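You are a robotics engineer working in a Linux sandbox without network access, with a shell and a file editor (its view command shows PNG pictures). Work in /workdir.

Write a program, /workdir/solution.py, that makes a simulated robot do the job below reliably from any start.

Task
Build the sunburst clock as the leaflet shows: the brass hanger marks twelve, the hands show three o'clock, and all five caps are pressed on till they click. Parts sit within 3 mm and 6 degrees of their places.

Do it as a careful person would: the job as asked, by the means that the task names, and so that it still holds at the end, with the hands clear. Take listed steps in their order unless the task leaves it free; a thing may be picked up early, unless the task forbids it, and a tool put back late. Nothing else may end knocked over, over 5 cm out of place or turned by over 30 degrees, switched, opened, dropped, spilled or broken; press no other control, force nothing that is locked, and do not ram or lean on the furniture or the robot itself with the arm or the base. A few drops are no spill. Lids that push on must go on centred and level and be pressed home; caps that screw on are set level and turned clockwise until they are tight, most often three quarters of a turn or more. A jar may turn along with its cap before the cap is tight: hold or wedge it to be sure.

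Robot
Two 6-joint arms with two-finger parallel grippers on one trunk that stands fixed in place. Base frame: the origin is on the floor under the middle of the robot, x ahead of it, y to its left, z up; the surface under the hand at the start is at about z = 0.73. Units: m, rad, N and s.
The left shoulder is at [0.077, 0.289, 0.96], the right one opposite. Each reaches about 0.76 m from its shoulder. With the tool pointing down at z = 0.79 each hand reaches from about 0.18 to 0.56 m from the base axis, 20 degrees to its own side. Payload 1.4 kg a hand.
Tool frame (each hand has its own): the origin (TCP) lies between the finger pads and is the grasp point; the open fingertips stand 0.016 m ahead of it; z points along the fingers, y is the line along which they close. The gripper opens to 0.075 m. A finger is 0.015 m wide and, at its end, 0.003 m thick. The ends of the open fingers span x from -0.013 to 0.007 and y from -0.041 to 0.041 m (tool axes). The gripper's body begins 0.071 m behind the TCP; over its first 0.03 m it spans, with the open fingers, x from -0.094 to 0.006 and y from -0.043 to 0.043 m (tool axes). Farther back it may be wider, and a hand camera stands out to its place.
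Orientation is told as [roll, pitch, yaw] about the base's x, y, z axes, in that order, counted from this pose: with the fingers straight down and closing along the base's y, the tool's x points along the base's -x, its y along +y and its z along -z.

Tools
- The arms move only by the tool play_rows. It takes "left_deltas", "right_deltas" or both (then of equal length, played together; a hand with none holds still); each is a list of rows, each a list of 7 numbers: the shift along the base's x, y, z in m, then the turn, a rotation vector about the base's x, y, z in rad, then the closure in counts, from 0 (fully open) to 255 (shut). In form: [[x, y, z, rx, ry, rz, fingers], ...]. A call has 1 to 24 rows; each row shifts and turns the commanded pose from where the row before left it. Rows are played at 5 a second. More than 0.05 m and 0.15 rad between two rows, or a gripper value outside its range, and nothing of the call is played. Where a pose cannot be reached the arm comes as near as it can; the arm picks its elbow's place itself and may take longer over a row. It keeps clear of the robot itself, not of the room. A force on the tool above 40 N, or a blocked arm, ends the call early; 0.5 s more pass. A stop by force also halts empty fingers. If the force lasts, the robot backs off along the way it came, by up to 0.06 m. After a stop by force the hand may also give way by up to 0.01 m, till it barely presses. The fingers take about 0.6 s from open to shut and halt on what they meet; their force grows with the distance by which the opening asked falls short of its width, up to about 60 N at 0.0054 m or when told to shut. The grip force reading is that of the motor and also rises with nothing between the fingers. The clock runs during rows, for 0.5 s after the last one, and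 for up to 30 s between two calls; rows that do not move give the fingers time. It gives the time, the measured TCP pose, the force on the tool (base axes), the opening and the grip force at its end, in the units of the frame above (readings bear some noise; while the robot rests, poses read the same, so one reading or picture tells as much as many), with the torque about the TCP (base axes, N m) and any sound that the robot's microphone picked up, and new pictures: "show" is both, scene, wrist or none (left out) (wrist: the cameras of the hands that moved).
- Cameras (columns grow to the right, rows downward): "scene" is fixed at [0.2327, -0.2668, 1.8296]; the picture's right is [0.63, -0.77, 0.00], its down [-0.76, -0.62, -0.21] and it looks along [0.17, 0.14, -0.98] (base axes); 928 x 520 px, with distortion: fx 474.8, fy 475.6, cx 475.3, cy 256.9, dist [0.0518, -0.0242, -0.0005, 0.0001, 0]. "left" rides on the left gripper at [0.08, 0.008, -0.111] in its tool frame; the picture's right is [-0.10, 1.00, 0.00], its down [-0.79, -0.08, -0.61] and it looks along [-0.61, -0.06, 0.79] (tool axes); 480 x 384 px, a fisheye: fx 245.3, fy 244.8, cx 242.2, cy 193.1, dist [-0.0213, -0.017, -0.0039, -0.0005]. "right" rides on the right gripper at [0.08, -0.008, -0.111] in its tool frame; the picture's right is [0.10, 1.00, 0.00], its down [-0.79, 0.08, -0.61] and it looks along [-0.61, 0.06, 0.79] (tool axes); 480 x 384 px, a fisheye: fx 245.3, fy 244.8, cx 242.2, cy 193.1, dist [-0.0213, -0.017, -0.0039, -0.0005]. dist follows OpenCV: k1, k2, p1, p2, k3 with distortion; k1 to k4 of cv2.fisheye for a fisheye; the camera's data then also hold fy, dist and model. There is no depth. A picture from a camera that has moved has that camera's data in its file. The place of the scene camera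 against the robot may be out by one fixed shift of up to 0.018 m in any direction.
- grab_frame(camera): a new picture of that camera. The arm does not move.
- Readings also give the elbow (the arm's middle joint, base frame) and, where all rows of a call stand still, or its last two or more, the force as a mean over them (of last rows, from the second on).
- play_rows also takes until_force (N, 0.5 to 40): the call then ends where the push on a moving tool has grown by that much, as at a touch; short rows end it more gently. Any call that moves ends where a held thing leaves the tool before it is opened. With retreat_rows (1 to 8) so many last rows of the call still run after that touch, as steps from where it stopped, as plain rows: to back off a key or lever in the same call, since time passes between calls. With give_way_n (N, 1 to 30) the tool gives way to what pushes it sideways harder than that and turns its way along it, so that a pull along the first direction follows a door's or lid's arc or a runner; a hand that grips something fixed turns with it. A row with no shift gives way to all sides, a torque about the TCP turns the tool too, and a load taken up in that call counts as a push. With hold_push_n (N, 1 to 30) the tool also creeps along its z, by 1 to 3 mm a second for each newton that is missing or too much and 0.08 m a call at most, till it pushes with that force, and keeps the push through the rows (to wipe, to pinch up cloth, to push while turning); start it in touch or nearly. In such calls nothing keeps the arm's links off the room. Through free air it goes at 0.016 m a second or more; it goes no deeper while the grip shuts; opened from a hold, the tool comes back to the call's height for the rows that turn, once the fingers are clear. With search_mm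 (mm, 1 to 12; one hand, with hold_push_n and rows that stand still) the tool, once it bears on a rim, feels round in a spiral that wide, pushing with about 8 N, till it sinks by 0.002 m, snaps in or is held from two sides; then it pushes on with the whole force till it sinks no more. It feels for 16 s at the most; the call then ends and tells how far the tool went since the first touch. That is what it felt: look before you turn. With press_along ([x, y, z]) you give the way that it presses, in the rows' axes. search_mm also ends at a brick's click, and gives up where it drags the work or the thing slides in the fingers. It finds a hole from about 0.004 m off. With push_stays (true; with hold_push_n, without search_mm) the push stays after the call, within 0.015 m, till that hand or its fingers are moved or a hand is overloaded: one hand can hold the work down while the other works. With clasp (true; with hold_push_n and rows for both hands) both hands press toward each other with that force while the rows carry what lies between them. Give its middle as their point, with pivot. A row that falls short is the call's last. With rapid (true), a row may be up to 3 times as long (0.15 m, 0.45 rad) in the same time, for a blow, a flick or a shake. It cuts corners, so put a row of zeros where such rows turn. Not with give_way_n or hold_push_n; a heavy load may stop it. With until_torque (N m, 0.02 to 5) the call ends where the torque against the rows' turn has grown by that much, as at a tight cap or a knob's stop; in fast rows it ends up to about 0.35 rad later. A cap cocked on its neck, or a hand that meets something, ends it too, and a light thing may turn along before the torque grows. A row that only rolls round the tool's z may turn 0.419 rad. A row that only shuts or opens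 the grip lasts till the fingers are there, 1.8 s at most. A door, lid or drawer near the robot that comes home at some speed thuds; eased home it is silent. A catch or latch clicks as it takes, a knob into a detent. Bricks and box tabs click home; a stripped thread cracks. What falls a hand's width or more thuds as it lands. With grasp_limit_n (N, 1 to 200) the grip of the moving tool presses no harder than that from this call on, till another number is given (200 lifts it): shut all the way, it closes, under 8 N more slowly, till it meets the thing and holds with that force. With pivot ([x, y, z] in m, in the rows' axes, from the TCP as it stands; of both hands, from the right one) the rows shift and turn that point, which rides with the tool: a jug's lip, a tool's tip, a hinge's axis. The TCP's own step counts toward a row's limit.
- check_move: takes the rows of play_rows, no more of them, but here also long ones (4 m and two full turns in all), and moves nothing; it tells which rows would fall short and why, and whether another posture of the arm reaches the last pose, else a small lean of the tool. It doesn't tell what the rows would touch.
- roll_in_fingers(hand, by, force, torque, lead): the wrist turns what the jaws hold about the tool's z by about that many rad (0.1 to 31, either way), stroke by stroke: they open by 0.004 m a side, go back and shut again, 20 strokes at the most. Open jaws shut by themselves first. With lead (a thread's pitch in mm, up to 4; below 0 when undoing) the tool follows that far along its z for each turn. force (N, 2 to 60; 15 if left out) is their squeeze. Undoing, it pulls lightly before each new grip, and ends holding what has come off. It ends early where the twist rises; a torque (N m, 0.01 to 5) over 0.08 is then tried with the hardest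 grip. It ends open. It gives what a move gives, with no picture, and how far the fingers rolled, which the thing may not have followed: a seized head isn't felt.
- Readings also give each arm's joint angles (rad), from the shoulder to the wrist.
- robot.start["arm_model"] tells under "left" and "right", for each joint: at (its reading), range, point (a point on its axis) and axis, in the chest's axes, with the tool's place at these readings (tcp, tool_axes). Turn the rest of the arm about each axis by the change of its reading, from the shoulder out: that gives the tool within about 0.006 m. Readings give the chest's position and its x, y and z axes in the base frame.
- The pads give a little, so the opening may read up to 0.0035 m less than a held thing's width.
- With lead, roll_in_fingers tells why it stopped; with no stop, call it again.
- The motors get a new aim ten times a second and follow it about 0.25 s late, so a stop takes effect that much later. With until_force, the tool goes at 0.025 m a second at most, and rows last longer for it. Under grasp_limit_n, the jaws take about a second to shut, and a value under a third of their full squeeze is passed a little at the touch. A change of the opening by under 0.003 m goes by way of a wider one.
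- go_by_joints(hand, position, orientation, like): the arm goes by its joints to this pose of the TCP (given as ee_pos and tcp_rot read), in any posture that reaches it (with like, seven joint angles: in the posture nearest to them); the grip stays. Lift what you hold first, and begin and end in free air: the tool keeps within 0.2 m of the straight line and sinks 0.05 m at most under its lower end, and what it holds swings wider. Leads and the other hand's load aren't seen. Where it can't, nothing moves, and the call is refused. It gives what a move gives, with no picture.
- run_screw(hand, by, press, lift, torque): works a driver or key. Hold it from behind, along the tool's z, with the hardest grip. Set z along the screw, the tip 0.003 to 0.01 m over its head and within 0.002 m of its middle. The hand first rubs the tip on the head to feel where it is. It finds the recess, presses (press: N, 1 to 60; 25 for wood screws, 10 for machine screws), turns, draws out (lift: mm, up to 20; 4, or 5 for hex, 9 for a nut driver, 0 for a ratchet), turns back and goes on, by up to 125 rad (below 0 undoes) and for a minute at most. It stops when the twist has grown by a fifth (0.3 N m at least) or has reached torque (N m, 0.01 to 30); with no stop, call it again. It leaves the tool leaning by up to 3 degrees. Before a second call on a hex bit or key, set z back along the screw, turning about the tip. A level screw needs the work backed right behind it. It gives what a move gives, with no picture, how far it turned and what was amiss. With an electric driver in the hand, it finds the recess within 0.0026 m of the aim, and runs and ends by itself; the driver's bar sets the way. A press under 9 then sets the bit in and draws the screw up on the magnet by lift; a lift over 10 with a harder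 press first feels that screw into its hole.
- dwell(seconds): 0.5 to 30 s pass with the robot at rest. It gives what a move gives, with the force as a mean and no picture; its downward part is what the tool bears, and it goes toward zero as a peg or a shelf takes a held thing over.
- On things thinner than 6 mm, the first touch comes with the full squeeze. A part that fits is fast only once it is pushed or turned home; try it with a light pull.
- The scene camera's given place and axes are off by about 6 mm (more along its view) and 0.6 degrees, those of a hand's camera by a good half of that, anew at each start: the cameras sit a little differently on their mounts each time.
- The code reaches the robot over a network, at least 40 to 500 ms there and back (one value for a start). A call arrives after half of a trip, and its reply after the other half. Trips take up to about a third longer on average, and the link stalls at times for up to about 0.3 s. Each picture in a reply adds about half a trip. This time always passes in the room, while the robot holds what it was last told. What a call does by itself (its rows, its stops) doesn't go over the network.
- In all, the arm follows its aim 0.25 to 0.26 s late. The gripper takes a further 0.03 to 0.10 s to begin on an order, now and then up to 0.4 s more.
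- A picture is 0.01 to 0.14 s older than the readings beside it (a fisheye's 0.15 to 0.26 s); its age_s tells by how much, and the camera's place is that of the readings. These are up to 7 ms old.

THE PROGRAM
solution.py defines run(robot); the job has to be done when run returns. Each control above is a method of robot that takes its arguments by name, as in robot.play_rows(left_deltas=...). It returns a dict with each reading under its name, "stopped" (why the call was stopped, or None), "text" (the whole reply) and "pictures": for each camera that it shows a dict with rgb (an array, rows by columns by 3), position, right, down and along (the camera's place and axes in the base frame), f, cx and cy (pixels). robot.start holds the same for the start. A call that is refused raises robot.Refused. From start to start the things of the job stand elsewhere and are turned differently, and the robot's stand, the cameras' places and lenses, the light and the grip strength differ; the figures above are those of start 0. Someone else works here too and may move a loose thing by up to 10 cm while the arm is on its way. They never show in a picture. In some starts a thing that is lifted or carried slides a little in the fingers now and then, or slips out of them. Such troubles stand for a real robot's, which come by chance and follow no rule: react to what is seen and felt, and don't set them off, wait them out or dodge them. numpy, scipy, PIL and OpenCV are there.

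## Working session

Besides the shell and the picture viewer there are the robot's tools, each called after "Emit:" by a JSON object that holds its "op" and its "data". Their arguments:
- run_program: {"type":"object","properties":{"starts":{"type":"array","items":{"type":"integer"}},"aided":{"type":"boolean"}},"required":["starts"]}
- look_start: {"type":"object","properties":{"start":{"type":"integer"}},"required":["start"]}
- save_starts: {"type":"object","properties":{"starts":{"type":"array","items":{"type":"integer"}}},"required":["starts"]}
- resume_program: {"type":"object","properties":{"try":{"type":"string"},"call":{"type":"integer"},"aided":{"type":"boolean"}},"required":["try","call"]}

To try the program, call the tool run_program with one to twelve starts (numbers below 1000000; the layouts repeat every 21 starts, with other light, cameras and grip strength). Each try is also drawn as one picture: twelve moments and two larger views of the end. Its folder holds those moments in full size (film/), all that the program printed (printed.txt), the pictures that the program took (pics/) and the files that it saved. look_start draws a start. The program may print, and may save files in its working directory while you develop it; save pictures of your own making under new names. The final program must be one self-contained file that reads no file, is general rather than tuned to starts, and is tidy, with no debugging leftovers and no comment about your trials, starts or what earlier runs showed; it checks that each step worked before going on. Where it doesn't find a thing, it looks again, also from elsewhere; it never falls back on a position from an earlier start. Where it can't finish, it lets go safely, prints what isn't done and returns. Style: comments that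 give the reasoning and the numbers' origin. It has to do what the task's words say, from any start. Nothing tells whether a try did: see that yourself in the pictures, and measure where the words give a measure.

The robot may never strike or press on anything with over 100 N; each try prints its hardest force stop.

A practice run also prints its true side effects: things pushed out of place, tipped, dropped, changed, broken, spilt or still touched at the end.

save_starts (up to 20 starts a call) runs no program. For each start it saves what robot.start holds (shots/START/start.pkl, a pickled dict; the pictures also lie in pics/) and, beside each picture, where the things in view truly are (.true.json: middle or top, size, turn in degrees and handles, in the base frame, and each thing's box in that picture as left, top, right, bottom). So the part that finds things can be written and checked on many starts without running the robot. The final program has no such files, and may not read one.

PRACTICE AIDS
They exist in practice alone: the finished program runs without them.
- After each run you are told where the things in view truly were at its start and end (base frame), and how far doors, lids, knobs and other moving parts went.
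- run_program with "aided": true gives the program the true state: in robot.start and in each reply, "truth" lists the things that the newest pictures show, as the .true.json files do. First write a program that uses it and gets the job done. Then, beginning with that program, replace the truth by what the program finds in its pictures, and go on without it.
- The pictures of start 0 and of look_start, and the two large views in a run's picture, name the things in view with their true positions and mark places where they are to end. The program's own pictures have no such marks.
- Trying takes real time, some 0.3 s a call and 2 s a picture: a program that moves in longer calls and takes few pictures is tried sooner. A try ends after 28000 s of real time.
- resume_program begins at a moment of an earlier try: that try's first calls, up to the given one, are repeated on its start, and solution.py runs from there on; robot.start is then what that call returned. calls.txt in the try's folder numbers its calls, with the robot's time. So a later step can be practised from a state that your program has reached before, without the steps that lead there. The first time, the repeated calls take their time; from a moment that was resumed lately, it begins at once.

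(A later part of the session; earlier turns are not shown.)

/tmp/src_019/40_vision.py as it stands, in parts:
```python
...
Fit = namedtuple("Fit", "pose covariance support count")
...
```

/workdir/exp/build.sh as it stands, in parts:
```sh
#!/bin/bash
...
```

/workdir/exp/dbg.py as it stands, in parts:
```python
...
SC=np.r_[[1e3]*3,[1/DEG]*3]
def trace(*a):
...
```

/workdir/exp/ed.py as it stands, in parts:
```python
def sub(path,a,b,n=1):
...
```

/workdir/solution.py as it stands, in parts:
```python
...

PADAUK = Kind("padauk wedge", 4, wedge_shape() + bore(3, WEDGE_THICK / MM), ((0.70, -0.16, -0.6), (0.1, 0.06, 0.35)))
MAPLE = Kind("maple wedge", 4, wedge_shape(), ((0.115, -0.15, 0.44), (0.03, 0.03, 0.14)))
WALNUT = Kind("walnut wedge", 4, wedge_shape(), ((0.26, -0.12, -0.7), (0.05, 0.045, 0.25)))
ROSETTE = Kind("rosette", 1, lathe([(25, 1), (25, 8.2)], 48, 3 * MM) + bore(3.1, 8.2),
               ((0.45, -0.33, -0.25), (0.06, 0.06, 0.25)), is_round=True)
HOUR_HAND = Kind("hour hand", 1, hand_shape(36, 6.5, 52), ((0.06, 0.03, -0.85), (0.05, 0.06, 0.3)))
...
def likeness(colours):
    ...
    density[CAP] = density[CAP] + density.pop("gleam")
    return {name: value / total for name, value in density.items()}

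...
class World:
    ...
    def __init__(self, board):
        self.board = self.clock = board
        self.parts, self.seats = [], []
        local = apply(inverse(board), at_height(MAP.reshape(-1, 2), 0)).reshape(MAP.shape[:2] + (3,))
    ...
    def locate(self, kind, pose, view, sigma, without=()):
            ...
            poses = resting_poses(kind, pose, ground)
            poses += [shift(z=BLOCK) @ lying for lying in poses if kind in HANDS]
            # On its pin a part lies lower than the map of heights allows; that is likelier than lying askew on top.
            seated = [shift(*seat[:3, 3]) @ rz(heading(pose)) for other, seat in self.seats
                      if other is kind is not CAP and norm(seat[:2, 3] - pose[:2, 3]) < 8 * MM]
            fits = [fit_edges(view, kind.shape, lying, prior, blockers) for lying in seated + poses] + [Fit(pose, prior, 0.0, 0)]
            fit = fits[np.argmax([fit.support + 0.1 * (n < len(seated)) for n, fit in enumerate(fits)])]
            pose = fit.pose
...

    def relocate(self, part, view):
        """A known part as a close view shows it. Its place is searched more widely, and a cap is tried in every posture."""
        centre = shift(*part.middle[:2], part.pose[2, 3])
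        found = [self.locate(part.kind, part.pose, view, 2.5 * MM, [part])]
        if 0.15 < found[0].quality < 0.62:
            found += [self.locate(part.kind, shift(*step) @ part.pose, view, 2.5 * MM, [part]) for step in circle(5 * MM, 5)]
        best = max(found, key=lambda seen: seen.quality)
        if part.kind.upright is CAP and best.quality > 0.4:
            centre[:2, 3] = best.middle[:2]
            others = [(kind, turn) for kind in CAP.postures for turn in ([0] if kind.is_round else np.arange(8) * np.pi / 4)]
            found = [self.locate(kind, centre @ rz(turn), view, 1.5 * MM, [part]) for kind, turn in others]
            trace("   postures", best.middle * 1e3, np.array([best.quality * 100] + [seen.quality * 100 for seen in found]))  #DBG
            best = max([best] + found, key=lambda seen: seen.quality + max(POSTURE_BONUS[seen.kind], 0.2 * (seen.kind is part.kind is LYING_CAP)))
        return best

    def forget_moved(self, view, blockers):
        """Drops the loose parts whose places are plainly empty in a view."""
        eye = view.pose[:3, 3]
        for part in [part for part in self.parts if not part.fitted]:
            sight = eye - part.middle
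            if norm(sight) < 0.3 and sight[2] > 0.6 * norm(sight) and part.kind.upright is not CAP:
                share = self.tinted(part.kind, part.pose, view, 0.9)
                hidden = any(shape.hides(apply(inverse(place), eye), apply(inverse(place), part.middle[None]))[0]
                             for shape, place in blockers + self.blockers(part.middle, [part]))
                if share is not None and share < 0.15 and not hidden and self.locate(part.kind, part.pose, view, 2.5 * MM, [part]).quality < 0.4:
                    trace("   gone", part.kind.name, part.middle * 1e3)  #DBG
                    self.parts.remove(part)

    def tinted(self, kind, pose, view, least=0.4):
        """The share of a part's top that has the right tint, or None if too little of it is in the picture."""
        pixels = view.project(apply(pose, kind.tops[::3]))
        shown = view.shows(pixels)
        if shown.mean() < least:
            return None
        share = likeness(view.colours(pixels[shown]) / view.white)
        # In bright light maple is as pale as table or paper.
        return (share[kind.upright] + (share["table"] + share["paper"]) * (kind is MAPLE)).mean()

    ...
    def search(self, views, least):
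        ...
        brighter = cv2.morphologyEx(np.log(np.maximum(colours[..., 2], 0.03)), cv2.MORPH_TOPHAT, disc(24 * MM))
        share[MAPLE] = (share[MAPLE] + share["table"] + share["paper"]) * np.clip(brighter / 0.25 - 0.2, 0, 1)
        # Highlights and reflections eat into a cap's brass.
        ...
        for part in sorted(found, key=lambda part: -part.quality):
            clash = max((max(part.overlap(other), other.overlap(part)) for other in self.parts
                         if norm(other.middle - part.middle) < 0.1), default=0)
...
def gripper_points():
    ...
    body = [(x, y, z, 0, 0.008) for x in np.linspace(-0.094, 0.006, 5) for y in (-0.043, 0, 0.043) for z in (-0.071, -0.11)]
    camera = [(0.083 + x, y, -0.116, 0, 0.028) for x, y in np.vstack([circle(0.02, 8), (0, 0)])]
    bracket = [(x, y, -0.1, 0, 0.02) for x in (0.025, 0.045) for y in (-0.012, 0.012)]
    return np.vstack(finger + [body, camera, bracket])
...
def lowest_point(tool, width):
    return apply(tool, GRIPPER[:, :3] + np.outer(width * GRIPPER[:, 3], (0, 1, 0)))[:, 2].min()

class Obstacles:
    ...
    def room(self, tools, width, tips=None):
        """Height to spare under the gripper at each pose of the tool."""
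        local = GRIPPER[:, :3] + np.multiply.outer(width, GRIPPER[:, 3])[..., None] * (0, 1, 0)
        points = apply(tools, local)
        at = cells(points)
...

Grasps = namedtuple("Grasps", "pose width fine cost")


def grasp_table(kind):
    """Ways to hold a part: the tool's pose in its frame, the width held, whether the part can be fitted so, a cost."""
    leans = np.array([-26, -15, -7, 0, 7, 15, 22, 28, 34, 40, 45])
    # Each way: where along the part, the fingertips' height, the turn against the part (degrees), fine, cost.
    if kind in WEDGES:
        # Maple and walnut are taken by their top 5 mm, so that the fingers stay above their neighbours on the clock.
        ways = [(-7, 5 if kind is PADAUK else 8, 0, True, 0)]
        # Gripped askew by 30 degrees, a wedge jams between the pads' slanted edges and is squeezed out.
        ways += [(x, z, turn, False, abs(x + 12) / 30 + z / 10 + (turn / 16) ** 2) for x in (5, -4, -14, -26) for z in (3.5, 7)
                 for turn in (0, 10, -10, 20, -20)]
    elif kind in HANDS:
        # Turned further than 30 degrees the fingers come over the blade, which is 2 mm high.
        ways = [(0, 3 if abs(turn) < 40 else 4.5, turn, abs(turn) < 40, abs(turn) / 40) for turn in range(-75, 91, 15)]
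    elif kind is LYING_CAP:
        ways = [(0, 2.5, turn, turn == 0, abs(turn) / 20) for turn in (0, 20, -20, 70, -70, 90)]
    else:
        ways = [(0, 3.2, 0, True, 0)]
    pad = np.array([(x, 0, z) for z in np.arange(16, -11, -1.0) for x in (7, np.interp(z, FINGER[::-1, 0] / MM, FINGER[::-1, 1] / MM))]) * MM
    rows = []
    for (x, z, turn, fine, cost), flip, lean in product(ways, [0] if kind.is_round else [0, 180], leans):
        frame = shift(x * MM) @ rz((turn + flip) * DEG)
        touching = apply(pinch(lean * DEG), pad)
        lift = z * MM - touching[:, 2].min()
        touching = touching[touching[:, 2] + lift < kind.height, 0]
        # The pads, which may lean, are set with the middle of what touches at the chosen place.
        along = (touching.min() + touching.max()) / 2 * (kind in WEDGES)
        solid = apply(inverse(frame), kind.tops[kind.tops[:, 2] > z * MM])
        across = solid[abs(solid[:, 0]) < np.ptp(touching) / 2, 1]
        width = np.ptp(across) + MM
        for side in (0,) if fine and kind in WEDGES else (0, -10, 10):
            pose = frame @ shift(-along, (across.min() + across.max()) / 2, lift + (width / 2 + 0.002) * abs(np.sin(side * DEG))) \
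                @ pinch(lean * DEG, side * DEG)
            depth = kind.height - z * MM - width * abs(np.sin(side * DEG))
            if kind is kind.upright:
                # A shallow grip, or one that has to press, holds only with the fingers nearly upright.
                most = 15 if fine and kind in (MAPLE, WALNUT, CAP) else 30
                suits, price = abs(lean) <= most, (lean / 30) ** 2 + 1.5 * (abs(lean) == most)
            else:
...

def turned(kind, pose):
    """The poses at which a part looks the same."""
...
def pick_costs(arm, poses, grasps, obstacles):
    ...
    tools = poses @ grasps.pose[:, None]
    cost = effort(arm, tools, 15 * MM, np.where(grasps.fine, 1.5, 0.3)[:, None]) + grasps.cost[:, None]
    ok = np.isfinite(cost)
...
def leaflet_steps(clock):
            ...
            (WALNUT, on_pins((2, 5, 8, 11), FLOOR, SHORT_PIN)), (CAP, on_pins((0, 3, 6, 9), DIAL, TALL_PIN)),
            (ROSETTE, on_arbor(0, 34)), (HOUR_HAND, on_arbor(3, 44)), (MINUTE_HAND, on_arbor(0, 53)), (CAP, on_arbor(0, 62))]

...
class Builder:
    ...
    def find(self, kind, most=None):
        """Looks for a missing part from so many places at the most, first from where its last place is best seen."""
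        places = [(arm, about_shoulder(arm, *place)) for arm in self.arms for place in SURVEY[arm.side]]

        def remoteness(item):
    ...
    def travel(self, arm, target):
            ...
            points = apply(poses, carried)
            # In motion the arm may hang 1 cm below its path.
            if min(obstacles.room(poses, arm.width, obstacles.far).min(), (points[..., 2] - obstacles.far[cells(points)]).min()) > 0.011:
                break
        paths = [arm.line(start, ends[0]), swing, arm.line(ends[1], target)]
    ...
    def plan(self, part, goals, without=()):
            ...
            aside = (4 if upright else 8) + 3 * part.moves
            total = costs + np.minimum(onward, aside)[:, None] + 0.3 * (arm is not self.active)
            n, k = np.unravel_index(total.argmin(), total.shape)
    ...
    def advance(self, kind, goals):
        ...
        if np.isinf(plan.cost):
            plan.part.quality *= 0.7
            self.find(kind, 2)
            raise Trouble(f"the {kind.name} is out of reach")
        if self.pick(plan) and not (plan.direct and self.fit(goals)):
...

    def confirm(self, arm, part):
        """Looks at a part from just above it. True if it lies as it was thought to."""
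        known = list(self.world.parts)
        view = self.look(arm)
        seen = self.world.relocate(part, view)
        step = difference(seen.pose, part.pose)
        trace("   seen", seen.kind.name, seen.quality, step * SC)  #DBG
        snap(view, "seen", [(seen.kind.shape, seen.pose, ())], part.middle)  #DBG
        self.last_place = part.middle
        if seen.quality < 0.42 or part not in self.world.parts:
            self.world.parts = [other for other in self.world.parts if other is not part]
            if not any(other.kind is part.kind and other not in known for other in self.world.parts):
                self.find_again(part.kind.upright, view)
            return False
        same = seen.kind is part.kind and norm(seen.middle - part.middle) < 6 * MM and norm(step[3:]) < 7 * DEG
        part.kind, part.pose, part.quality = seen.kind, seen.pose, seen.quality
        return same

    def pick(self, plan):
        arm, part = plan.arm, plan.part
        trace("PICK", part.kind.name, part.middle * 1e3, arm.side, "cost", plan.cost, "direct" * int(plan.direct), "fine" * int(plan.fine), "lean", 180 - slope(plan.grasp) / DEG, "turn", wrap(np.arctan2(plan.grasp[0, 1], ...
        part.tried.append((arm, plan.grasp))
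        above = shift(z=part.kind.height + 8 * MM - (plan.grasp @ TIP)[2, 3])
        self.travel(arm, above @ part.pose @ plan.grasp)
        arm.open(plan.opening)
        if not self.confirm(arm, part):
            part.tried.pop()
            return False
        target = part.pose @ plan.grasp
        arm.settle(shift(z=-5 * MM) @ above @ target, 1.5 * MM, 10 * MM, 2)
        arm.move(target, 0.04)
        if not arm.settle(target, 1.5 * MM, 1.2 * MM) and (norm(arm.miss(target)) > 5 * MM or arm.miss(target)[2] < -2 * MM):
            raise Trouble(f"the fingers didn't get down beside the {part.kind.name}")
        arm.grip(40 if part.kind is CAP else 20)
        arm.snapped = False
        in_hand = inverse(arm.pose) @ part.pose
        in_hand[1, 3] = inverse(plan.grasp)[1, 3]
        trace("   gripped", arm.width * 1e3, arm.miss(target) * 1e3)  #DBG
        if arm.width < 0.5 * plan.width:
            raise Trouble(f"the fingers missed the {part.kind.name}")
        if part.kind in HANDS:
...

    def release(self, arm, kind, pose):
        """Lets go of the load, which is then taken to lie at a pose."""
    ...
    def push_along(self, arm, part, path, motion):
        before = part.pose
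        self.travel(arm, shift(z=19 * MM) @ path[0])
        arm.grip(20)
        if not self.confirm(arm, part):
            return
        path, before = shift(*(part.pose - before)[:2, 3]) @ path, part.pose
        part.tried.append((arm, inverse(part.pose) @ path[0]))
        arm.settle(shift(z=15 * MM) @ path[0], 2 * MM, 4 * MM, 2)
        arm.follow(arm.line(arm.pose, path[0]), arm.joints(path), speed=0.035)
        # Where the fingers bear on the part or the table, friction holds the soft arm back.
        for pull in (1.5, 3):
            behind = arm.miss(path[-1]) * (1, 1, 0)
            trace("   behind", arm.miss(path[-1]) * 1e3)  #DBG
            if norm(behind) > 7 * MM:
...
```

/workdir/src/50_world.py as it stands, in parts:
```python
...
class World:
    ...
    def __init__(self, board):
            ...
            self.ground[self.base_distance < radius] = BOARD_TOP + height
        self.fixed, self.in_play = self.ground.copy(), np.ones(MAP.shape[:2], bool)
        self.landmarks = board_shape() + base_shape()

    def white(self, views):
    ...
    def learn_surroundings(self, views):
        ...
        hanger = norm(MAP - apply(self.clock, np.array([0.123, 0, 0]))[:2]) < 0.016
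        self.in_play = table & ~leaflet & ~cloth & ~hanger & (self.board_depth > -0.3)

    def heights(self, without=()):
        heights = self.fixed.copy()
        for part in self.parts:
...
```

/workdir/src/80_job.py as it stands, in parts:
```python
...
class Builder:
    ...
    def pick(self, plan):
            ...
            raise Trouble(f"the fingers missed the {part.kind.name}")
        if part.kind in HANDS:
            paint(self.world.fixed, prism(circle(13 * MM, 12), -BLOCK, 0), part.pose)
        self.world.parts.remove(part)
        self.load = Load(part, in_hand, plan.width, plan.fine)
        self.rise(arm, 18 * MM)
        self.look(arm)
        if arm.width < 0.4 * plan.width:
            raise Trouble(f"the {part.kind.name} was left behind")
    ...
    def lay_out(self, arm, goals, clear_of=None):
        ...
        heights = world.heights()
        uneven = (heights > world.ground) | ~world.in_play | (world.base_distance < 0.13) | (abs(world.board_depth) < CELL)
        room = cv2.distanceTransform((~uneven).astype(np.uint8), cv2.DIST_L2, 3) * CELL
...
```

```bash
cd /workdir/exp && cp -r ../src /tmp/src_020 && cat > e1.py <<'EOF'
from ed import *
# ---- grasps
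sub(R,"""    camera = [(0.083 + x, y, -0.116, 0, 0.028) for x, y in np.vstack([circle(0.02, 8), (0, 0)])]
""","""    ball = [(x, y, np.cos(angle)) for angle in np.array([35, 65, 95]) * DEG for x, y in circle(np.sin(angle), 8)] + [(0, 0, 1)]
    camera = [(*np.array([0.083, 0, -0.116]) + 0.028 * np.array(point), 0, 0.004) for point in ball]
""")
between(R,"Grasps = namedtuple","def turned(kind, pose):",'''Grasps = namedtuple("Grasps", "pose width fine cost")
GROUNDED = 1.5  # mm; a grasp planned this low is made with the fingertips resting on the ground, so that height errors don't count


def grasp_table(kind):
    """Ways to hold a part: the tool's pose in its frame, the width held, whether the part can be fitted so, a cost."""
    leans = np.array([-26, -15, -7, 0, 7, 15, 22, 28, 34, 40, 45])
    # Each way: where along the part, the fingertips' height, the turn against the part (degrees), fine, cost.
    if kind in WEDGES:
        # Maple and walnut are taken by their top 5 mm, so that the fingers stay above their neighbours on the clock.
        ways = [(-7, 5 if kind is PADAUK else 8, 0, True, 0)]
        # Gripped askew by 30 degrees, a wedge jams between the pads' slanted edges and is squeezed out.
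        ways += [(x, z, turn, False, abs(x + 4) / 40 + (z > GROUNDED) + (turn / 20) ** 2) for x in (5, -4, -14, -26)
                 for z in (GROUNDED, 6) for turn in (0, 10, -10, 20, -20)]
    elif kind in HANDS:
        # Turned further than 30 degrees the fingers come over the blade, which is 2 mm high.
        ways = [(0, 3 if abs(turn) < 40 else 4.5, turn, abs(turn) < 40, abs(turn) / 40) for turn in range(-75, 91, 15)]
    elif kind is LYING_CAP:
        ways = [(0, GROUNDED, turn, turn == 0, abs(turn) / 20) for turn in (0, 20, -20, 70, -70, 90)]
    elif kind is UPTURNED_CAP:
        ways = [(0, GROUNDED, 0, True, 0)]
    else:
        ways = [(0, 3.2, 0, True, 0), (0, GROUNDED, 0, False, 0)]
    pad = np.array([(x, 0, z) for z in np.arange(16, -11, -1.0) for x in np.linspace(np.interp(z, FINGER[::-1, 0] / MM, FINGER[::-1, 1] / MM), 7, 9)]) * MM
    rows = []
    for (x, z, turn, fine, cost), flip, lean in product(ways, [0] if kind.is_round else [0, 180], leans):
        frame = shift(x * MM) @ rz((turn + flip) * DEG)
        touching = apply(pinch(lean * DEG), pad)
        lift = z * MM - touching[:, 2].min()
        touching = (touching + (0, 0, lift))[touching[:, 2] + lift < kind.height]
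        # The pads, which may lean, are set with the middle of what touches at the chosen place.
        along = (touching[:, 0].min() + touching[:, 0].max()) / 2 * (kind in WEDGES or kind is kind.upright and abs(lean) > 25)
        solid = apply(inverse(frame), kind.tops[kind.tops[:, 2] > z * MM])
        across = solid[abs(solid[:, 0]) < np.ptp(touching[:, 0]) / 2, 1]
        width = np.ptp(across) + MM
        for side in (0,) if fine and kind in WEDGES else (0, -10, 10):
            pose = frame @ shift(-along, (across.min() + across.max()) / 2, lift + (width / 2 + 0.002) * abs(np.sin(side * DEG))) \\
                @ pinch(lean * DEG, side * DEG)
            depth = kind.height - touching[abs(touching[:, 0] - along) < 3 * MM, 2].min(initial=1) - width * abs(np.sin(side * DEG))
            if kind is kind.upright:
                # A shallow grip, or one that has to press, holds only with the fingers nearly upright.
                most = 15 if fine and kind in (MAPLE, WALNUT, CAP) else 30
                suits, price = abs(lean) <= most, (lean / 45) ** 2 if z == GROUNDED else (lean / 30) ** 2 + 1.5 * (abs(lean) == most)
            else:
                suits, price = not -25 < lean < 35 and tipped(inverse(pose))[2, :3] @ kind.crown > kind.crown[2] + 0.5, 0
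            if width < FULL_WIDTH - 8 * MM and depth > 2 * MM:
                rows.append((pose, width, fine and side == 0 and suits, cost + price + abs(side) / 7 + max(0, 4 - depth / MM)))
    return Grasps(*map(np.array, zip(*rows)))


def is_grounded(grasp, width):
    return lowest_point(grasp, width) < (GROUNDED + 0.7) * MM


''')
sub(R,"""    return apply(tool, GRIPPER[:, :3] + np.outer(width * GRIPPER[:, 3], (0, 1, 0)))[:, 2].min()""",
"""    local = GRIPPER[:, :3] + np.multiply.outer(width, GRIPPER[:, 3])[..., None] * (0, 1, 0)
    return apply(tool, local)[..., 2].min(-1)""")
sub(R,"np.where(grasps.fine, 1.5, 0.3)[:, None])","np.where(is_grounded(grasps.pose, grasps.width), 0.1, np.where(grasps.fine, 1.5, 0.3))[:, None])")
# ---- tints
sub(M,"((0.70, -0.16, -0.6), (0.1, 0.06, 0.35))","((0.70, -0.16, -0.5), (0.1, 0.06, 0.35))")
sub(M,"((0.115, -0.15, 0.44), (0.03, 0.03, 0.14))","((0.10, -0.13, 0.47), (0.035, 0.04, 0.14))")
sub(M,"((0.26, -0.12, -0.7), (0.05, 0.045, 0.25))","((0.27, -0.14, -0.6), (0.055, 0.06, 0.25))")
sub(M,"((0.45, -0.33, -0.25), (0.06, 0.06, 0.25))","((0.44, -0.34, -0.2), (0.05, 0.06, 0.2))")
sub(W,"""    return {name: value / total for name, value in density.items()}""",
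"""    # In bright light maple is as pale as table or paper, or burns out to the board's hue.
    density["pale"] = density[MAPLE] + density["table"] + density["paper"] + density["board"] * (colours[..., 1] > 1.25)
    return {name: value / total for name, value in density.items()}""")
sub(W,"""        # In bright light maple is as pale as table or paper.
        return (share[kind.upright] + (share["table"] + share["paper"]) * (kind is MAPLE)).mean()""",
"""        return share["pale" if kind is MAPLE else kind.upright].mean()""")
sub(W,"""(share[MAPLE] + share["table"] + share["paper"]) * np.clip""","""share["pale"] * np.clip""")
# ---- locate / relocate
sub(W,"""            poses += [shift(z=BLOCK) @ lying for lying in poses if kind in HANDS]
            # On its pin a part lies lower than the map of heights allows; that is likelier than lying askew on top.
            seated = [shift(*seat[:3, 3]) @ rz(heading(pose)) for other, seat in self.seats
                      if other is kind is not CAP and norm(seat[:2, 3] - pose[:2, 3]) < 8 * MM]
""","""            # On its pin a part lies lower than the map of heights allows, and a hand on its block higher; either is the likelier.
            seated = [shift(*seat[:3, 3]) @ rz(heading(pose)) for other, seat in self.seats
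                      if other is kind is not CAP and norm(seat[:2, 3] - pose[:2, 3]) < 8 * MM]
            if kind in self.on_blocks:
                seated += [shift(*pose[:2, 3], self.ground[cells(pose[:3, 3])] + BLOCK) @ rz(heading(pose))]
""")
sub(W,"fit.support + 0.1 * (n < len(seated))","fit.support + 0.12 * (n < len(seated))")
sub(W,"self.parts, self.seats = [], []","self.parts, self.former, self.seats, self.on_blocks = [], [], [], list(HANDS)")
between(W,"    def relocate(self, part, view):","    def forget_moved(",'''    def relocate(self, part, view):
        """A known part as a view shows it. Its place is searched more widely, and a cap is tried in every posture."""
        found = [self.locate(part.kind, part.pose, view, 2.5 * MM, [part])]
        if found[0].quality < 0.62 and (found[0].quality > 0.15 or part in self.parts):
            middle = shift(*part.middle)
            motions = [shift(*step) for step in circle(5 * MM, 5)]
            if found[0].quality < 0.4 and part in self.parts:
                motions += [shift(*step) for step in circle(11 * MM, 7)]
                motions += [middle @ rz(turn * DEG) @ inverse(middle) for turn in (-24, -12, 12, 24) if not part.kind.is_round]
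            found += [self.locate(part.kind, motion @ part.pose, view, 2.5 * MM, [part]) for motion in motions]
        best = max(found, key=lambda seen: seen.quality - 8 * norm(seen.middle - part.middle))
        if part.kind.upright is CAP and best.quality > 0.3:
            centre = shift(*best.middle[:2], part.pose[2, 3]) @ rz(heading(part.pose))
            others = [(kind, turn) for kind in CAP.postures for turn in ([0] if kind.is_round else np.arange(8) * np.pi / 4)]
            found = [best] + [self.locate(kind, centre @ rz(turn), view, 1.5 * MM, [part]) for kind, turn in others]
            trace("   postures", best.middle * 1e3, np.array([seen.quality * 100 for seen in found]))  #DBG
            best = max(found, key=lambda seen: seen.quality + max(POSTURE_BONUS[seen.kind], 0.2 * (seen.kind is part.kind is LYING_CAP)))
            # From afar or at a slant the postures look alike.
            sight = view.pose[:3, 3] - best.middle
            if best.kind is not part.kind and (norm(sight) > 0.2 or sight[2] < 0.62 * norm(sight)):
                best = Part(part.kind, shift(*(best.middle - part.middle)[:2]) @ part.pose, best.quality)
        return best

    def clash(self, part, without=None):
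        """True if a part seems to lie where another one is."""
        return any(max(part.overlap(other), other.overlap(part)) > 0.3 for other in self.parts
                   if other is not without and norm(other.middle - part.middle) < 0.1)

    def forget(self, part):
        if part in self.parts:
            self.parts.remove(part)
            self.former.append(part)

''')
sub(W,"""                    self.parts.remove(part)

    def tinted""","""                    self.forget(part)

    def tinted""")
between(W,"            clash = max((max(part.overlap","XXXX",'') if 0 else None
s=open(W).read(); i=s.index("            clash = max((max(part.overlap")
s=s[:i]+'''            trace("   found", part.kind.name, part.middle * 1e3, round(part.quality, 2), self.clash(part))  #DBG
            if part.quality > least and self.missing(part.kind.upright) and not self.clash(part):
                self.parts.append(part)
                # What has been tried on a part still counts when it is found again.
                for old in self.former:
                    if old.kind.upright is part.kind.upright and norm(old.middle - part.middle) < 0.015:
                        part.tried, part.moves = old.tried, old.moves
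'''
open(W,'w').write(s)
# ---- job
sub(J,"on_arbor(0, 34)), (HOUR_HAND, on_arbor(3, 44)), (MINUTE_HAND, on_arbor(0, 53)), (CAP, on_arbor(0, 62))]",
      "on_arbor(0, 35)), (HOUR_HAND, on_arbor(3, 44.5)), (MINUTE_HAND, on_arbor(0, 53.5)), (CAP, on_arbor(0, 63))]")
sub(J,"""            # In motion the arm may hang 1 cm below its path.
            if min(obstacles.room(poses, arm.width, obstacles.far).min(), (points[..., 2] - obstacles.far[cells(points)]).min()) > 0.011:
""","""            spare = (points[..., 2] - obstacles.far[cells(points)]).min() - (7 * MM if self.load else 0)
            # In motion the arm may hang 1 cm below its path, and a load may droop in the fingers.
            if min(obstacles.room(poses, arm.width, obstacles.far).min(), spare) > 0.011:
""")
between(J,"    def confirm(self, arm, part):","    def release(self",'''    def confirm(self, arm, part):
        """Looks at a part from just above it. True if it lies about as it was thought to."""
        world, known = self.world, list(self.world.parts)
        view = self.look(arm)
        seen = world.relocate(part, view)
        step = difference(seen.pose, part.pose)
        trace("   seen", seen.kind.name, seen.quality, step * SC)  #DBG
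        snap(view, "seen", [(seen.kind.shape, seen.pose, ())], part.middle)  #DBG
        self.last_place = part.middle
        # On bare ground a part that isn't there scores about 0.2; the base is full of edges.
        least = 0.45 if world.base_distance[cells(part.middle)] < BASE_RADIUS else 0.3
        if seen.quality < least or part not in world.parts or world.clash(seen, part):
            world.forget(part)
            if not any(other.kind is part.kind and other not in known for other in world.parts):
                self.find_again(part.kind.upright, view)
            return False
        same = seen.kind is part.kind and norm(seen.middle - part.middle) < 12 * MM and norm(step[3:]) < 10 * DEG
        part.kind, part.pose, part.quality = seen.kind, seen.pose, seen.quality
        return same

    def pick(self, plan):
        arm, part = plan.arm, plan.part
        trace("PICK", part.kind.name, part.middle * 1e3, arm.side, "cost", plan.cost, "risk", plan.risk, "direct" * int(plan.direct), "fine" * int(plan.fine), "lean", 180 - slope(plan.grasp) / DEG, "turn", wrap(np.arctan2(plan.grasp[0, 1], plan.grasp[1, 1]), np.pi) / DEG, "z", lowest_point(plan.grasp, plan.width) * 1e3, "w", plan.width * 1e3, plan.opening * 1e3)  #DBG
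        part.tried.append((arm, plan.grasp))
        above = shift(z=part.kind.height + 8 * MM - (plan.grasp @ TIP)[2, 3])
        self.travel(arm, above @ part.pose @ plan.grasp)
        arm.open(plan.opening)
        if not self.confirm(arm, part):
            return False
        target = part.pose @ plan.grasp
        if arm.chain.margin(arm.joints(target)) < 0.005 \\
                or Obstacles(self.world.heights([part])).room(target, plan.opening) < -2 * MM:
            trace("   no longer fits")  #DBG
            return False
        arm.settle(shift(z=-5 * MM) @ above @ target, 1.5 * MM, 10 * MM, 2)
        if is_grounded(plan.grasp, plan.width):
            # Commanded 6 mm into the ground, the soft arm rests on it with about 2 N.
            for deeper in (6 * MM, 12 * MM):
                arm.move(shift(z=-deeper) @ target, 0.04)
                trace("      miss", arm.miss(target) * 1e3)  #DBG
                if arm.miss(target)[2] > -MM:
                    break
        else:
            arm.move(target, 0.04)
            arm.settle(target, 1.5 * MM, 1.2 * MM)
        if norm(arm.miss(target)[:2]) > 6 * MM or not -3 * MM < arm.miss(target)[2] < 7 * MM:
            raise Trouble(f"the fingers didn't get down beside the {part.kind.name}")
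        arm.grip(40 if part.kind is CAP else 20)
        arm.snapped = False
        in_hand = inverse(arm.pose) @ part.pose
        in_hand[1, 3] = inverse(plan.grasp)[1, 3]
        trace("   gripped", arm.width * 1e3, arm.miss(target) * 1e3)  #DBG
        if part.kind in self.world.on_blocks:
            self.world.on_blocks.remove(part.kind)
            paint(self.world.fixed, prism(circle(13 * MM, 12), -BLOCK, 0), part.pose)
        if arm.width < 0.5 * plan.width:
            raise Trouble(f"the fingers missed the {part.kind.name}")
        self.world.forget(part)
        self.load = Load(part, in_hand, plan.width, plan.fine)
        self.rise(arm, 18 * MM)
        self.look(arm)
        if arm.width < 0.4 * plan.width:
            raise Trouble(f"the {part.kind.name} was left behind")
        return True

''')
sub(J,"""            plan.part.quality *= 0.7
            self.find(kind, 2)
""","""            self.last_place = plan.part.middle
            self.world.forget(plan.part)
            self.find(kind, 3)
""")
sub(J,"+ 0.3 * (arm is not self.active)","+ 0.7 * (arm is not self.active)")
sub(J,"""        places = [(arm, about_shoulder(arm, *place)) for arm in self.arms for place in SURVEY[arm.side]]
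""","""        # Chance varies the places, so that a second search sees things in another light.
        places = [(arm, about_shoulder(arm, *place + self.chance.uniform(-1, 1, 6) * (5, 0, 0.015, 0, 12, 0)))
                  for arm in self.arms for place in SURVEY[arm.side]]
""")
sub(J,"""        self.travel(arm, shift(z=19 * MM) @ path[0])
        arm.grip(20)
        if not self.confirm(arm, part):
            return
        path, before = shift(*(part.pose - before)[:2, 3]) @ path, part.pose
        part.tried.append((arm, inverse(part.pose) @ path[0]))
""","""        part.tried.append((arm, inverse(part.pose) @ path[0]))
        self.travel(arm, shift(z=19 * MM) @ path[0])
        arm.grip(20)
        if not self.confirm(arm, part):
            return
        path, before = shift(*(part.pose - before)[:2, 3]) @ path, part.pose
""")
EOF
python e1.py && cd .. && exp/build.sh exp/dbg.py && cd exp && cat > /tmp/t.py <<'EOF'
import sys; sys.path.insert(0,'/workdir')
from solution import *
for up in KINDS:
  for k in up.postures:
    t=grasp_table(k); g=is_grounded(t.pose,t.width)
    lean=np.array([180-slope(p)/DEG for p in t.pose])
    print(k.name,len(t.cost),'fine',t.fine.sum(),'grounded',g.sum(),'max lean',lean.max().round(), 'fine cost',t.cost[t.fine].round(1)[:11], 'rough',np.sort(t.cost[~t.fine]).round(1)[::max(1,(~t.fine).sum()//8)])
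EOF
python /tmp/t.py; cat /workdir/exp/dv.py | head -20
```

```text
padauk wedge 1658 fine 16 grounded 1196 max lean 46.0 fine cost [0.8 0.2 0.1 0.  0.1 0.2 0.5 0.9 0.8 0.2 0.1] rough [0.  1.  1.6 2.  2.3 2.8 3.3 3.8 4.8]
maple wedge 1658 fine 10 grounded 1196 max lean 46.0 fine cost [1.8 0.1 0.  0.1 1.8 1.8 0.1 0.  0.1 1.8] rough [0.  1.  1.6 2.  2.3 2.8 3.3 3.8]
walnut wedge 1658 fine 10 grounded 1196 max lean 46.0 fine cost [1.8 0.1 0.  0.1 1.8 1.8 0.1 0.  0.1 1.8] rough [0.  1.  1.6 2.  2.3 2.8 3.3 3.8]
rosette 22 fine 8 grounded 11 max lean 45.0 fine cost [0.8 0.4 0.1 0.  0.1 0.2 0.7 0.9] rough [0.  0.  0.  0.1 0.1 0.2 0.3 0.4 0.6 0.8 1.  1.3 1.8 2.2]
hour hand 364 fine 80 grounded 0 max lean 46.0 fine cost [1.5 1.  0.8 0.8 0.8 1.  1.3 1.6 1.5 1.  0.8] rough [1.1 1.8 2.2 2.5 3.  3.7 4.5 5.4 6.4]
minute hand 364 fine 80 grounded 0 max lean 46.0 fine cost [1.5 1.  0.8 0.8 0.8 1.  1.3 1.6 1.5 1.  0.8] rough [1.1 1.8 2.2 2.5 3.  3.7 4.5 5.4 6.4]
cap 66 fine 5 grounded 33 max lean 46.0 fine cost [1.8 0.1 0.  0.1 1.8] rough [0.  0.4 1.3 1.5 1.5 1.8 2.2 2.4 3.2]
upturned cap 33 fine 3 grounded 33 max lean 46.0 fine cost [0. 0. 0.] rough [0.  0.  0.  1.4 1.4 1.4 1.4 1.4 1.4 1.4]
lying cap 396 fine 3 grounded 396 max lean 46.0 fine cost [0. 0. 0.] rough [0.  1.  1.4 2.4 3.5 4.5 4.9 4.9 5.9]
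import sys,os; sys.path[:0]=['/workdir','/workdir/exp']
from solution import *
import rp,pickle,time
np.set_printoptions(precision=2,suppress=True,linewidth=190)
def reading(d,side):
    r=d[side+'_tcp_rot']; return shift(*d[side+'_ee_pos'])@rz(r[2])@ry(r[1])@rx(r[0])@DOWN
def campose(p):
    u,_,vt=np.linalg.svd(np.array([p['right'],p['down'],p['along']],float).T); T=shift(*p['position']); T[:3,:3]=u@vt; return T
def draw(view,items,sc=3,mask=True,blockers=(),gamma=1):
    im=cv2.resize(np.ascontiguousarray(view.rgb[:,:,::-1]),None,fx=sc,fy=sc,interpolation=cv2.INTER_CUBIC)
    if gamma!=1: im=(255*(im/255.)**gamma).astype(np.uint8)
    if mask:
        m=cv2.resize(view.free.astype(np.uint8),None,fx=sc,fy=sc,interpolation=cv2.INTER_NEAREST)
        im[m!=cv2.erode(m,np.ones((3,3)))]=(255,0,255)
    for sh,T in items:
        for u in view.outline(sh,T,blockers)[1]: cv2.circle(im,tuple(np.round(((u+.5)*sc-.5)*8).astype(int).tolist()),7,(0,255,0),-1,cv2.LINE_AA,3)
    return im
def crop(im,view,point,half,sc):
    u=(view.project(np.array(point))*sc).astype(int); im=cv2.copyMakeBorder(im,half,half,half,half,0); u=np.clip(u,0,[im.shape[1]-2*half,im.shape[0]-2*half])
    return im[u[1]:u[1]+2*half,u[0]:u[0]+2*half].copy()
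```

```bash
cd /workdir/exp && cat > e2.py <<'EOF'
from ed import *
sub(W,"""            # On its pin a part lies lower than the map of heights allows, and a hand on its block higher; either is the likelier.
            seated = [shift(*seat[:3, 3]) @ rz(heading(pose)) for other, seat in self.seats
                      if other is kind is not CAP and norm(seat[:2, 3] - pose[:2, 3]) < 8 * MM]
            if kind in self.on_blocks:
                seated += [shift(*pose[:2, 3], self.ground[cells(pose[:3, 3])] + BLOCK) @ rz(heading(pose))]
            fits = [fit_edges(view, kind.shape, lying, prior, blockers) for lying in seated + poses] + [Fit(pose, prior, 0.0, 0)]
            fit = fits[np.argmax([fit.support + 0.12 * (n < len(seated)) for n, fit in enumerate(fits)])]
""","""            starts = [(lying, 0) for lying in poses]
            # On its pin a part lies lower than the map of heights allows; that is likelier than lying askew on top.
            starts += [(shift(*seat[:3, 3]) @ rz(heading(pose)), 0.1) for other, seat in self.seats
                       if other is kind is not CAP and norm(seat[:2, 3] - pose[:2, 3]) < 8 * MM]
            if kind in HANDS:
                starts += [(shift(*pose[:2, 3], self.ground[cells(pose[:3, 3])] + BLOCK) @ rz(heading(pose)), self.block_bonus[kind])]
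            fits = [(fit_edges(view, kind.shape, lying, prior, blockers), bonus) for lying, bonus in starts]
            fit = max(fits, key=lambda item: item[0].support + item[1], default=[Fit(pose, prior, 0.0, 0)])[0]
""")
sub(W,"self.parts, self.former, self.seats, self.on_blocks = [], [], [], list(HANDS)","""self.parts, self.former, self.seats = [], [], []
        self.block_bonus = dict.fromkeys(HANDS, 0.15)  # a hand is most likely on its block till it has been gripped""")
sub(J,"""        if part.kind in self.world.on_blocks:
            self.world.on_blocks.remove(part.kind)
            paint(self.world.fixed, prism(circle(13 * MM, 12), -BLOCK, 0), part.pose)
        if arm.width < 0.5 * plan.width:
            raise Trouble(f"the fingers missed the {part.kind.name}")
""","""        if part.kind in HANDS:
            self.world.block_bonus[part.kind] = -0.15
        if arm.width < 0.5 * plan.width:
            raise Trouble(f"the fingers missed the {part.kind.name}")
        if part.kind in HANDS:
            paint(self.world.fixed, prism(circle(13 * MM, 12), -BLOCK, 0), part.pose)
""")
# ground that is not plainly bare is no place to lay things
sub(W,"""        self.in_play = table & ~leaflet & ~cloth & ~hanger & (self.board_depth > -0.3)
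""","""        self.in_play = table & ~leaflet & ~cloth & ~hanger & (self.board_depth > -0.3)
        plain = np.where(self.board_depth > 0, share["board"] * (colours[..., 1] < 1.25), share["table"] + share["base"] + share[MAPLE]) > 0.3
        self.unexplained = cv2.morphologyEx((~plain & seen).astype(np.uint8), cv2.MORPH_OPEN, disc(4 * MM)) > 0
""")
sub(W,"""            if part.quality > least and self.missing(part.kind.upright) and not self.clash(part):
                self.parts.append(part)
""","""            if part.quality > least and self.missing(part.kind.upright) and not self.clash(part):
                self.parts.append(part)
                self.unexplained &= norm(MAP - part.middle[:2]) > part.kind.radius + 0.012
""")
sub(W,"""        self.fixed, self.in_play = self.ground.copy(), np.ones(MAP.shape[:2], bool)
""","""        self.fixed, self.in_play = self.ground.copy(), np.ones(MAP.shape[:2], bool)
        self.unexplained = ~self.in_play  # ground that doesn't look bare, though no part is known there
""")
sub(J,"uneven = (heights > world.ground) | ~world.in_play |","uneven = (heights > world.ground) | ~world.in_play | world.unexplained |")
EOF
python e2.py && cd .. && exp/build.sh exp/dbg.py && cd exp && OMP_NUM_THREADS=1 timeout 560 python sv.py 2>&1 | cut -c1-260
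```

```text
19_1          |  | (680,-84)0.74 (414,-39)0.83 (306,30)0.61 (404,96)0.54 (615,204)0.61
19_2          |  | (499,49)0.82 (441,61)0.78 (626,104)0.58 (427,133)0.73 (483,164)0.71
20_2          |  | (499,48)0.82 (441,61)0.77 (625,104)0.66 (426,133)0.72 (483,163)0.71
19_24         |  | (408,-37)0.84 (537,23)0.89 (645,29)0.83 (655,152)0.67 (292,245)0.79
19_3          |  | (408,-37)0.83 (537,23)0.84 (644,29)0.80 (655,152)0.63 (291,244)0.73
17_45         |  | (408,-37)0.90 (537,23)0.91 (644,29)0.85 (655,151)0.68 (291,244)0.75
17_66         |  | (408,-38)0.84 (538,23)0.81 (644,28)0.80 (656,151)0.56 (291,243)0.58
17_24         |  | (408,-38)0.84 (537,23)0.88 (645,28)0.85 (656,151)0.82 (292,244)0.80
20_3          |  | (408,-36)0.83 (538,23)0.84 (645,29)0.77 (656,152)0.60 (292,245)0.71
20_4         off rosett(647,-141) d4 dz-3 q0.66 |  | (563,105)0.86 (569,167)0.85 (594,201)0.77 (373,225)0.80 (529,233)0.86
19_4          |  | (565,104)0.84 (571,166)0.87 (596,200)0.78 (375,225)0.70 (532,233)0.84
19_5          |  | (672,-110)0.79 (642,37)0.71 (297,39)0.75 (541,59)0.74 (567,209)0.79
20_5          |  | (672,-111)0.78 (297,38)0.75 (636,45)0.63 (542,58)0.73 (568,208)0.80
21_111       off maple (657,124) d5 dz-4 q0.58 |  | (686,-130)0.73 (651,-68)0.64 (321,207)0.72 (508,237)0.75 (338,241)0.73
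21_69        off maple (662,113) d5 dz-3 q0.64 |  | (680,-143)0.79 (651,-78)0.71 (329,206)0.68 (516,231)0.69 (346,239)0.76
21_6         off maple (660,121) d5 dz-4 q0.63 |  | (686,-132)0.82 (651,-71)0.74 (325,208)0.78 (511,235)0.79 (341,241)0.83
21_27        off maple (656,125) d5 dz-3 q0.52 |  | (685,-129)0.68 (651,-68)0.59 (321,207)0.54 (506,239)0.52 (333,244)0.54
21_48         |  | (686,-129)0.78 (650,-68)0.79 (321,207)0.64 (507,238)0.52 (337,240)0.61
21_90         |  | (683,-132)0.75 (650,-68)0.58 (321,207)0.63 (507,238)0.57 (337,239)0.62
20_6         off maple (658,123) d5 dz-4 q0.62 |  | (685,-132)0.86 (650,-70)0.64 (323,208)0.78 (509,236)0.83 (339,241)0.84
19_7          | map0.46 | (315,75)0.77 (580,165)0.89 (305,171)0.80 (350,209)0.79 (578,237)0.75
20_7          |  | (316,75)0.81 (581,164)0.88 (306,171)0.76 (352,209)0.77 (582,234)0.74
20_8          |  | (330,-177)0.79 (626,-172)0.78 (410,-35)0.88 (308,39)0.55 (473,227)0.59
20_9         off cap(663,-73) d11 dz0 q0.62 |  | (652,-74)0.62 (514,49)0.83 (656,81)0.55 (408,283)0.70
19_9         off cap(662,-71) d12 dz0 q0.66 |  | (650,-72)0.66 (513,49)0.79 (655,81)0.65 (406,283)0.71
19_10         | min0.43 | (654,-362)0.63 (660,-86)0.63 (406,70)0.76 (337,71)0.79 (477,153)0.79
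20_10         | min0.43 | (654,-363)0.63 (660,-86)0.62 (406,69)0.79 (338,70)0.78 (478,153)0.78
19_12         |  | (674,-214)0.77 (619,-8)0.76 (468,20)0.79 (417,56)0.71 (542,137)0.69
20_12        off walnut(654,-443) d4 dz-3 q0.55 |  | (674,-214)0.81 (619,-8)0.76 (468,19)0.80 (417,56)0.70 (542,137)0.71
19_16         |  | (655,7)0.76 (507,85)0.67 (431,163)0.78 (652,221)0.60 (541,294)0.66
20_16         |  | (655,7)0.56 (508,85)0.68 (431,163)0.76 (652,221)0.60 (542,294)0.69
19_19         |  | (661,-72)0.62 (599,-19)0.71 (667,15)0.76 (512,151)0.68 (309,172)0.60
20_19         |  | (661,-73)0.66 (600,-19)0.73 (667,14)0.80 (513,151)0.69 (309,172)0.63
```

```bash
cd /workdir/exp && cat sel.py rec.py dbg.py build.sh; OMP_NUM_THREADS=1 timeout 560 python mock.py 2 4 5 7 10 12 16 18 19 2>&1 | tail -30 | cut -c1-220
```

```text
# ---- development only: a part of the job, chosen by the start's number
import json
SEL = json.load(open('/workdir/exp/sel.json')).get(os.getcwd().split('start')[-1], {})
_steps = leaflet_steps
def leaflet_steps(clock):
    s = _steps(clock)
    if not SEL: return s
    return [(k, [g[i] for i in pick]) for (k, g), pick in zip(s, SEL['steps']) if pick]
_loose = Builder.loose
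def loose(self, kind):
    parts = _loose(self, kind)
    if getattr(self, 'only', None): return [p for p in parts if p is self.only or p not in self.others]
    if SEL.get('hard') and len(parts) > 1:
        busy = [p for p in parts if getattr(p, 'chosen', False)]
        if not busy:
            p = max(parts, key=lambda p: (p.kind is not p.kind.upright) + min(norm(p.middle[:2] - a.chain.root[:2]) for a in self.arms)); p.chosen = True
            busy = [p]
        return busy
    return parts
Builder.loose = loose
_play = Arm.play
def play(self, rows, **o):
    if STATE['robot'].clock > SEL.get('until', 900 if SEL else 3000): raise SystemExit('time')
    return _play(self, rows, **o)
Arm.play = play
_survey = Builder.survey
def survey(self):
    _survey(self)
    if not SEL.get('far'): return
    # bring the riskiest parts in, without fitting them
    steps = _steps(self.world.clock)
    for part in sorted(self.world.parts, key=lambda p: -self.plan(p, []).risk)[:SEL['far']]:
        kind = part.kind.upright; goals = [g for k, g in steps if k is kind][0]
        self.only, self.others = part, list(self.world.parts)
        for n in range(7):
            try:
                if not self.loose(kind): self.find(kind, 3)
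                if not self.loose(kind): trace('FAR lost'); break
                plan = min((self.plan(p, goals) for p in self.loose(kind)), key=lambda p: p.cost)
                if plan.direct and plan.cost < 3.5: trace('FAR ok', n); break
                self.advance(kind, goals)
            except Trouble as e:
                trace('TROUBLE', e); self.recover()
        else: trace('FAR failed')
    self.only = None
Builder.survey = survey


# ---- development only: records every call and reply so that a run can be replayed offline
class Recorder:
    def __init__(self, robot):
        import pickle
        self._robot, self._file, self._dump = robot, open('log.pkl', 'wb'), pickle.dump
        self.Refused, self.start = robot.Refused, robot.start
        self.truth = robot.start.get('truth'); self.calls = 0; self.clock = 0
        self._save('start', {}, robot.start)

    def _save(self, name, kw, reply):
        if isinstance(reply, dict):
            reply = dict(reply)
            reply['pictures'] = {k: dict(p, rgb=int(p['rgb'].sum())) for k, p in (reply.get('pictures') or {}).items()}
        self._dump((name, kw, reply), self._file); self._file.flush()

    def __getattr__(self, name):
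        def call(**kw):
            self.calls += 1
            try:
                reply = getattr(self._robot, name)(**kw)
            except self.Refused as e:
                self._save(name, kw, str(e)); raise
            self._save(name, kw, reply)
            self.truth = reply.get('truth') or self.truth; self.clock = reply.get('clock', self.clock)
            return reply
        return call


_run = run


def run(robot):
    import time
    cv2.setNumThreads(1)
    try:
        STATE['robot']=Recorder(robot); _run(STATE['robot'])
    except SystemExit as e:
        print("cut off", e)
    finally:
        print('cpu %.0f' % time.process_time())


# ---- development only
import os,sys
np.set_printoptions(precision=1,suppress=True,linewidth=200)
LOGF=open('log.txt','w') if '_start' in os.getcwd() else None
STATE={}
SC=np.r_[[1e3]*3,[1/DEG]*3]
def trace(*a):
    r=STATE.get('robot')
    if LOGF or STATE.get('loud'): print(*(['%d|%d'%(r.calls,r.clock)] if r else []),*[round(float(x),2) if isinstance(x,(float,np.floating)) else x for x in a],file=LOGF or sys.stdout,flush=True)
def snap(view,name,items=(),point=None,half=100,sc=3):
    if not LOGF: return
    im=cv2.resize(np.ascontiguousarray(view.rgb[:,:,::-1]),None,fx=sc,fy=sc,interpolation=cv2.INTER_CUBIC)
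    for sh,T,bl in items:
        for u in view.outline(sh,T,bl)[1]: cv2.circle(im,tuple(np.round(((u+.5)*sc-.5)*8).astype(int).tolist()),6,(0,255,0),-1,cv2.LINE_AA,3)
    u=np.clip((view.project(np.array(point))*sc).astype(int),half*sc,[im.shape[1]-half*sc,im.shape[0]-half*sc]); h=half*sc
    os.makedirs('s',exist_ok=True); cv2.imwrite('s/%04d_%s.jpg'%(STATE['robot'].calls,name),im[u[1]-h:u[1]+h,u[0]-h:u[0]+h])
#!/bin/bash
# build.sh [extra files]: concatenates src and the extras into solution.py
cd /workdir; cat src/[0-9]*.py "$@" > solution.py; python3 -c "import ast;ast.parse(open('solution.py').read())"
SHOVE maple wedge [ 663. -454.  736.] right risk inf gain 11.64 [  8.  -6. -34.] 11.0 lean 30.0 0.9
2 calls 518 clock 1411 cpu 13  r1F r1F r1F l10L r2F r1F r3F l5L r1FS r6L r1F r1F r5L r1F l5L r1F r6L r1F r1F r4F l5L r1F r8L r4L r4L r1F r2F r1F r3F l11L l4L l4L r1F
SHOVE walnut wedge [666. -23. 736.] right risk inf gain 9.34 [14.  7. 53.] 11.0 lean 50.0 1.94
SHOVE rosette [ 649. -143.  734.] right risk inf gain 12.73 [  0. -50.   0.] 11.0 lean 30.0 0.88
4 calls 524 clock 1439 cpu 14  r2F r1F l6L r2F r9L r1F r1F r1F r3F r5L r1F r1F r1F r5L r1FS l8L r3F l5L l4L r1F l5L r1F l5L r2F l5L r2FS r5L r1F r2F r4F l5L r2F
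SHOVE maple wedge [ 687. -550.  737.] right risk inf gain 7.55 [-11.   6. -44.] 11.0 lean 50.0 2.78
SHOVE maple wedge [ 668. -539.  740.] right risk 6.97 gain 2.42 [ 8. 70.  0.] 11.0 lean 40.0 1.49
SHOVE upturned cap [642.  37. 735.] right risk inf gain 14.35 [-0. 30.  0.] 11.0 lean 45.0 1.76
5 calls 535 clock 1475 cpu 15  r2F r1F r2F r5L r1F r1F r4F l6L r2FSS r7L r3F r1F r2F l5L r2F l5L r2F r1F l5L l4L r2F r5L r1F r8L r1F r1F r2F r6L r1FS l5L l4L r2F
SHOVE upturned cap [582. 236. 736.] left risk inf gain 16.16 [-130.   -0.    0.] 11.0 lean 15.0 0.35
7 calls 495 clock 1347 cpu 13  r2F r1F l5L r2F r8L r1F r1F r2F r1F r5L r2F r1F r1F r1F l5L r4F r1F r2F r5L r1F l5L l4L r2F r6L r1F r2F r6L r1FS l4L l4L r2F
SHOVE padauk wedge [683.  26. 737.] right risk inf gain 12.42 [-19.  29.   0.] 11.0 lean 55.0 2.42
SHOVE lying cap [408.  72. 745.] right risk inf gain 15.95 [-95.  89.   0.] 11.0 lean 10.0 0.42
SHOVE lying cap [659. -88. 737.] right risk inf gain 13.64 [-11.  10.   0.] 11.0 lean 35.0 1.13
10 calls 531 clock 1445 cpu 17  r1F r1F r1FS l7L r1F r1F r3F r4L r1F r5L r1F r1F r1F r1F l5L r2F r4L r4L r1F r4L r4L r1F l5L r1FS l5L r2F r2F r3F r7L r1FS r9L r4L r1F
SHOVE padauk wedge [ 664. -570.  736.] right risk inf gain 10.23 [30.  6. 29.] 11.0 lean 35.0 1.14
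12 calls 507 clock 1371 cpu 12  r1F r1F l5L r1FS r7L r1F r1F r5L r1F r5L r1F l11L r1F r1F r1F r1F r10L r1F r1F r5L r1F r5L r1F l5L r2F r6L r1F r1F r3F r6L r4L r1F
SHOVE maple wedge [ 681. -591.  737.] right risk 11.98 gain 9.04 [-11. 109.   0.] 6.0 lean 45.0 7.08
SHOVE upturned cap [432. 164. 744.] right risk inf gain 16.1 [-120.   50.    0.] 11.0 lean 20.0 0.73
SHOVE upturned cap [656.   7. 736.] right risk inf gain 14.7 [-6. 14.  0.] 11.0 lean 40.0 1.39
16 calls 549 clock 1531 cpu 16  r1F r1F r1F l5L r2F l5L r2F r5L r1F l8L r2FS r6L r1F r1F r1F r2F l7L r3F r5L r1F l5L r1F l5L r2FS l5L l4L r2F r1F r2F r4FS r5L r4L r1F
SHOVE upturned cap [ 622. -247.  735.] right risk inf gain 15.07 [-18.  -8.   0.] 11.0 lean 15.0 0.44
18 calls 435 clock 1178 cpu 12  r1F r1F r2F l6L r2F r1F r1F r2F r5L r1F r1F r1F r1F r7L r1F r1F r1F r3F r5L r1F r2F r1F r2FS r4L r4L r1F
SHOVE walnut wedge [ 643. -238.  740.] right risk inf gain 13.72 [-12.   6. -49.] 11.0 lean 25.0 0.65
SHOVE rosette [ 739. -446.  733.] right risk inf gain 14.32 [-97. -40.   0.] 6.0 lean 50.0 8.69
19 calls 522 clock 1421 cpu 17  r1F r1F r3F r5L r1F r1F r1F l5L r2F r6L r1F r1F l5L r2F l5L r2FS r5L r1F r1F r5L r4L r1F r5L r1F l5L r2FS r5L r1F r2F r4F r5L r1F
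```

```bash
cd /workdir && echo '{}' > exp/sel.json && cat > exp/final.sh <<'EOF'
#!/bin/bash
# builds the clean solution.py
cd /workdir; cat src/[0-9]*.py | grep -v '#DBG$' > solution.py; python3 -c "import ast;ast.parse(open('solution.py').read())"; grep -n "trace(\|snap(\|DBG" solution.py; wc -l solution.py
EOF
chmod +x exp/final.sh; exp/final.sh; python -m pyflakes solution.py 2>&1 | head; exp/build.sh exp/dbg.py exp/sel.py exp/rec.py
```

```text
1931 solution.py
python3.13: No module named pyflakes
```

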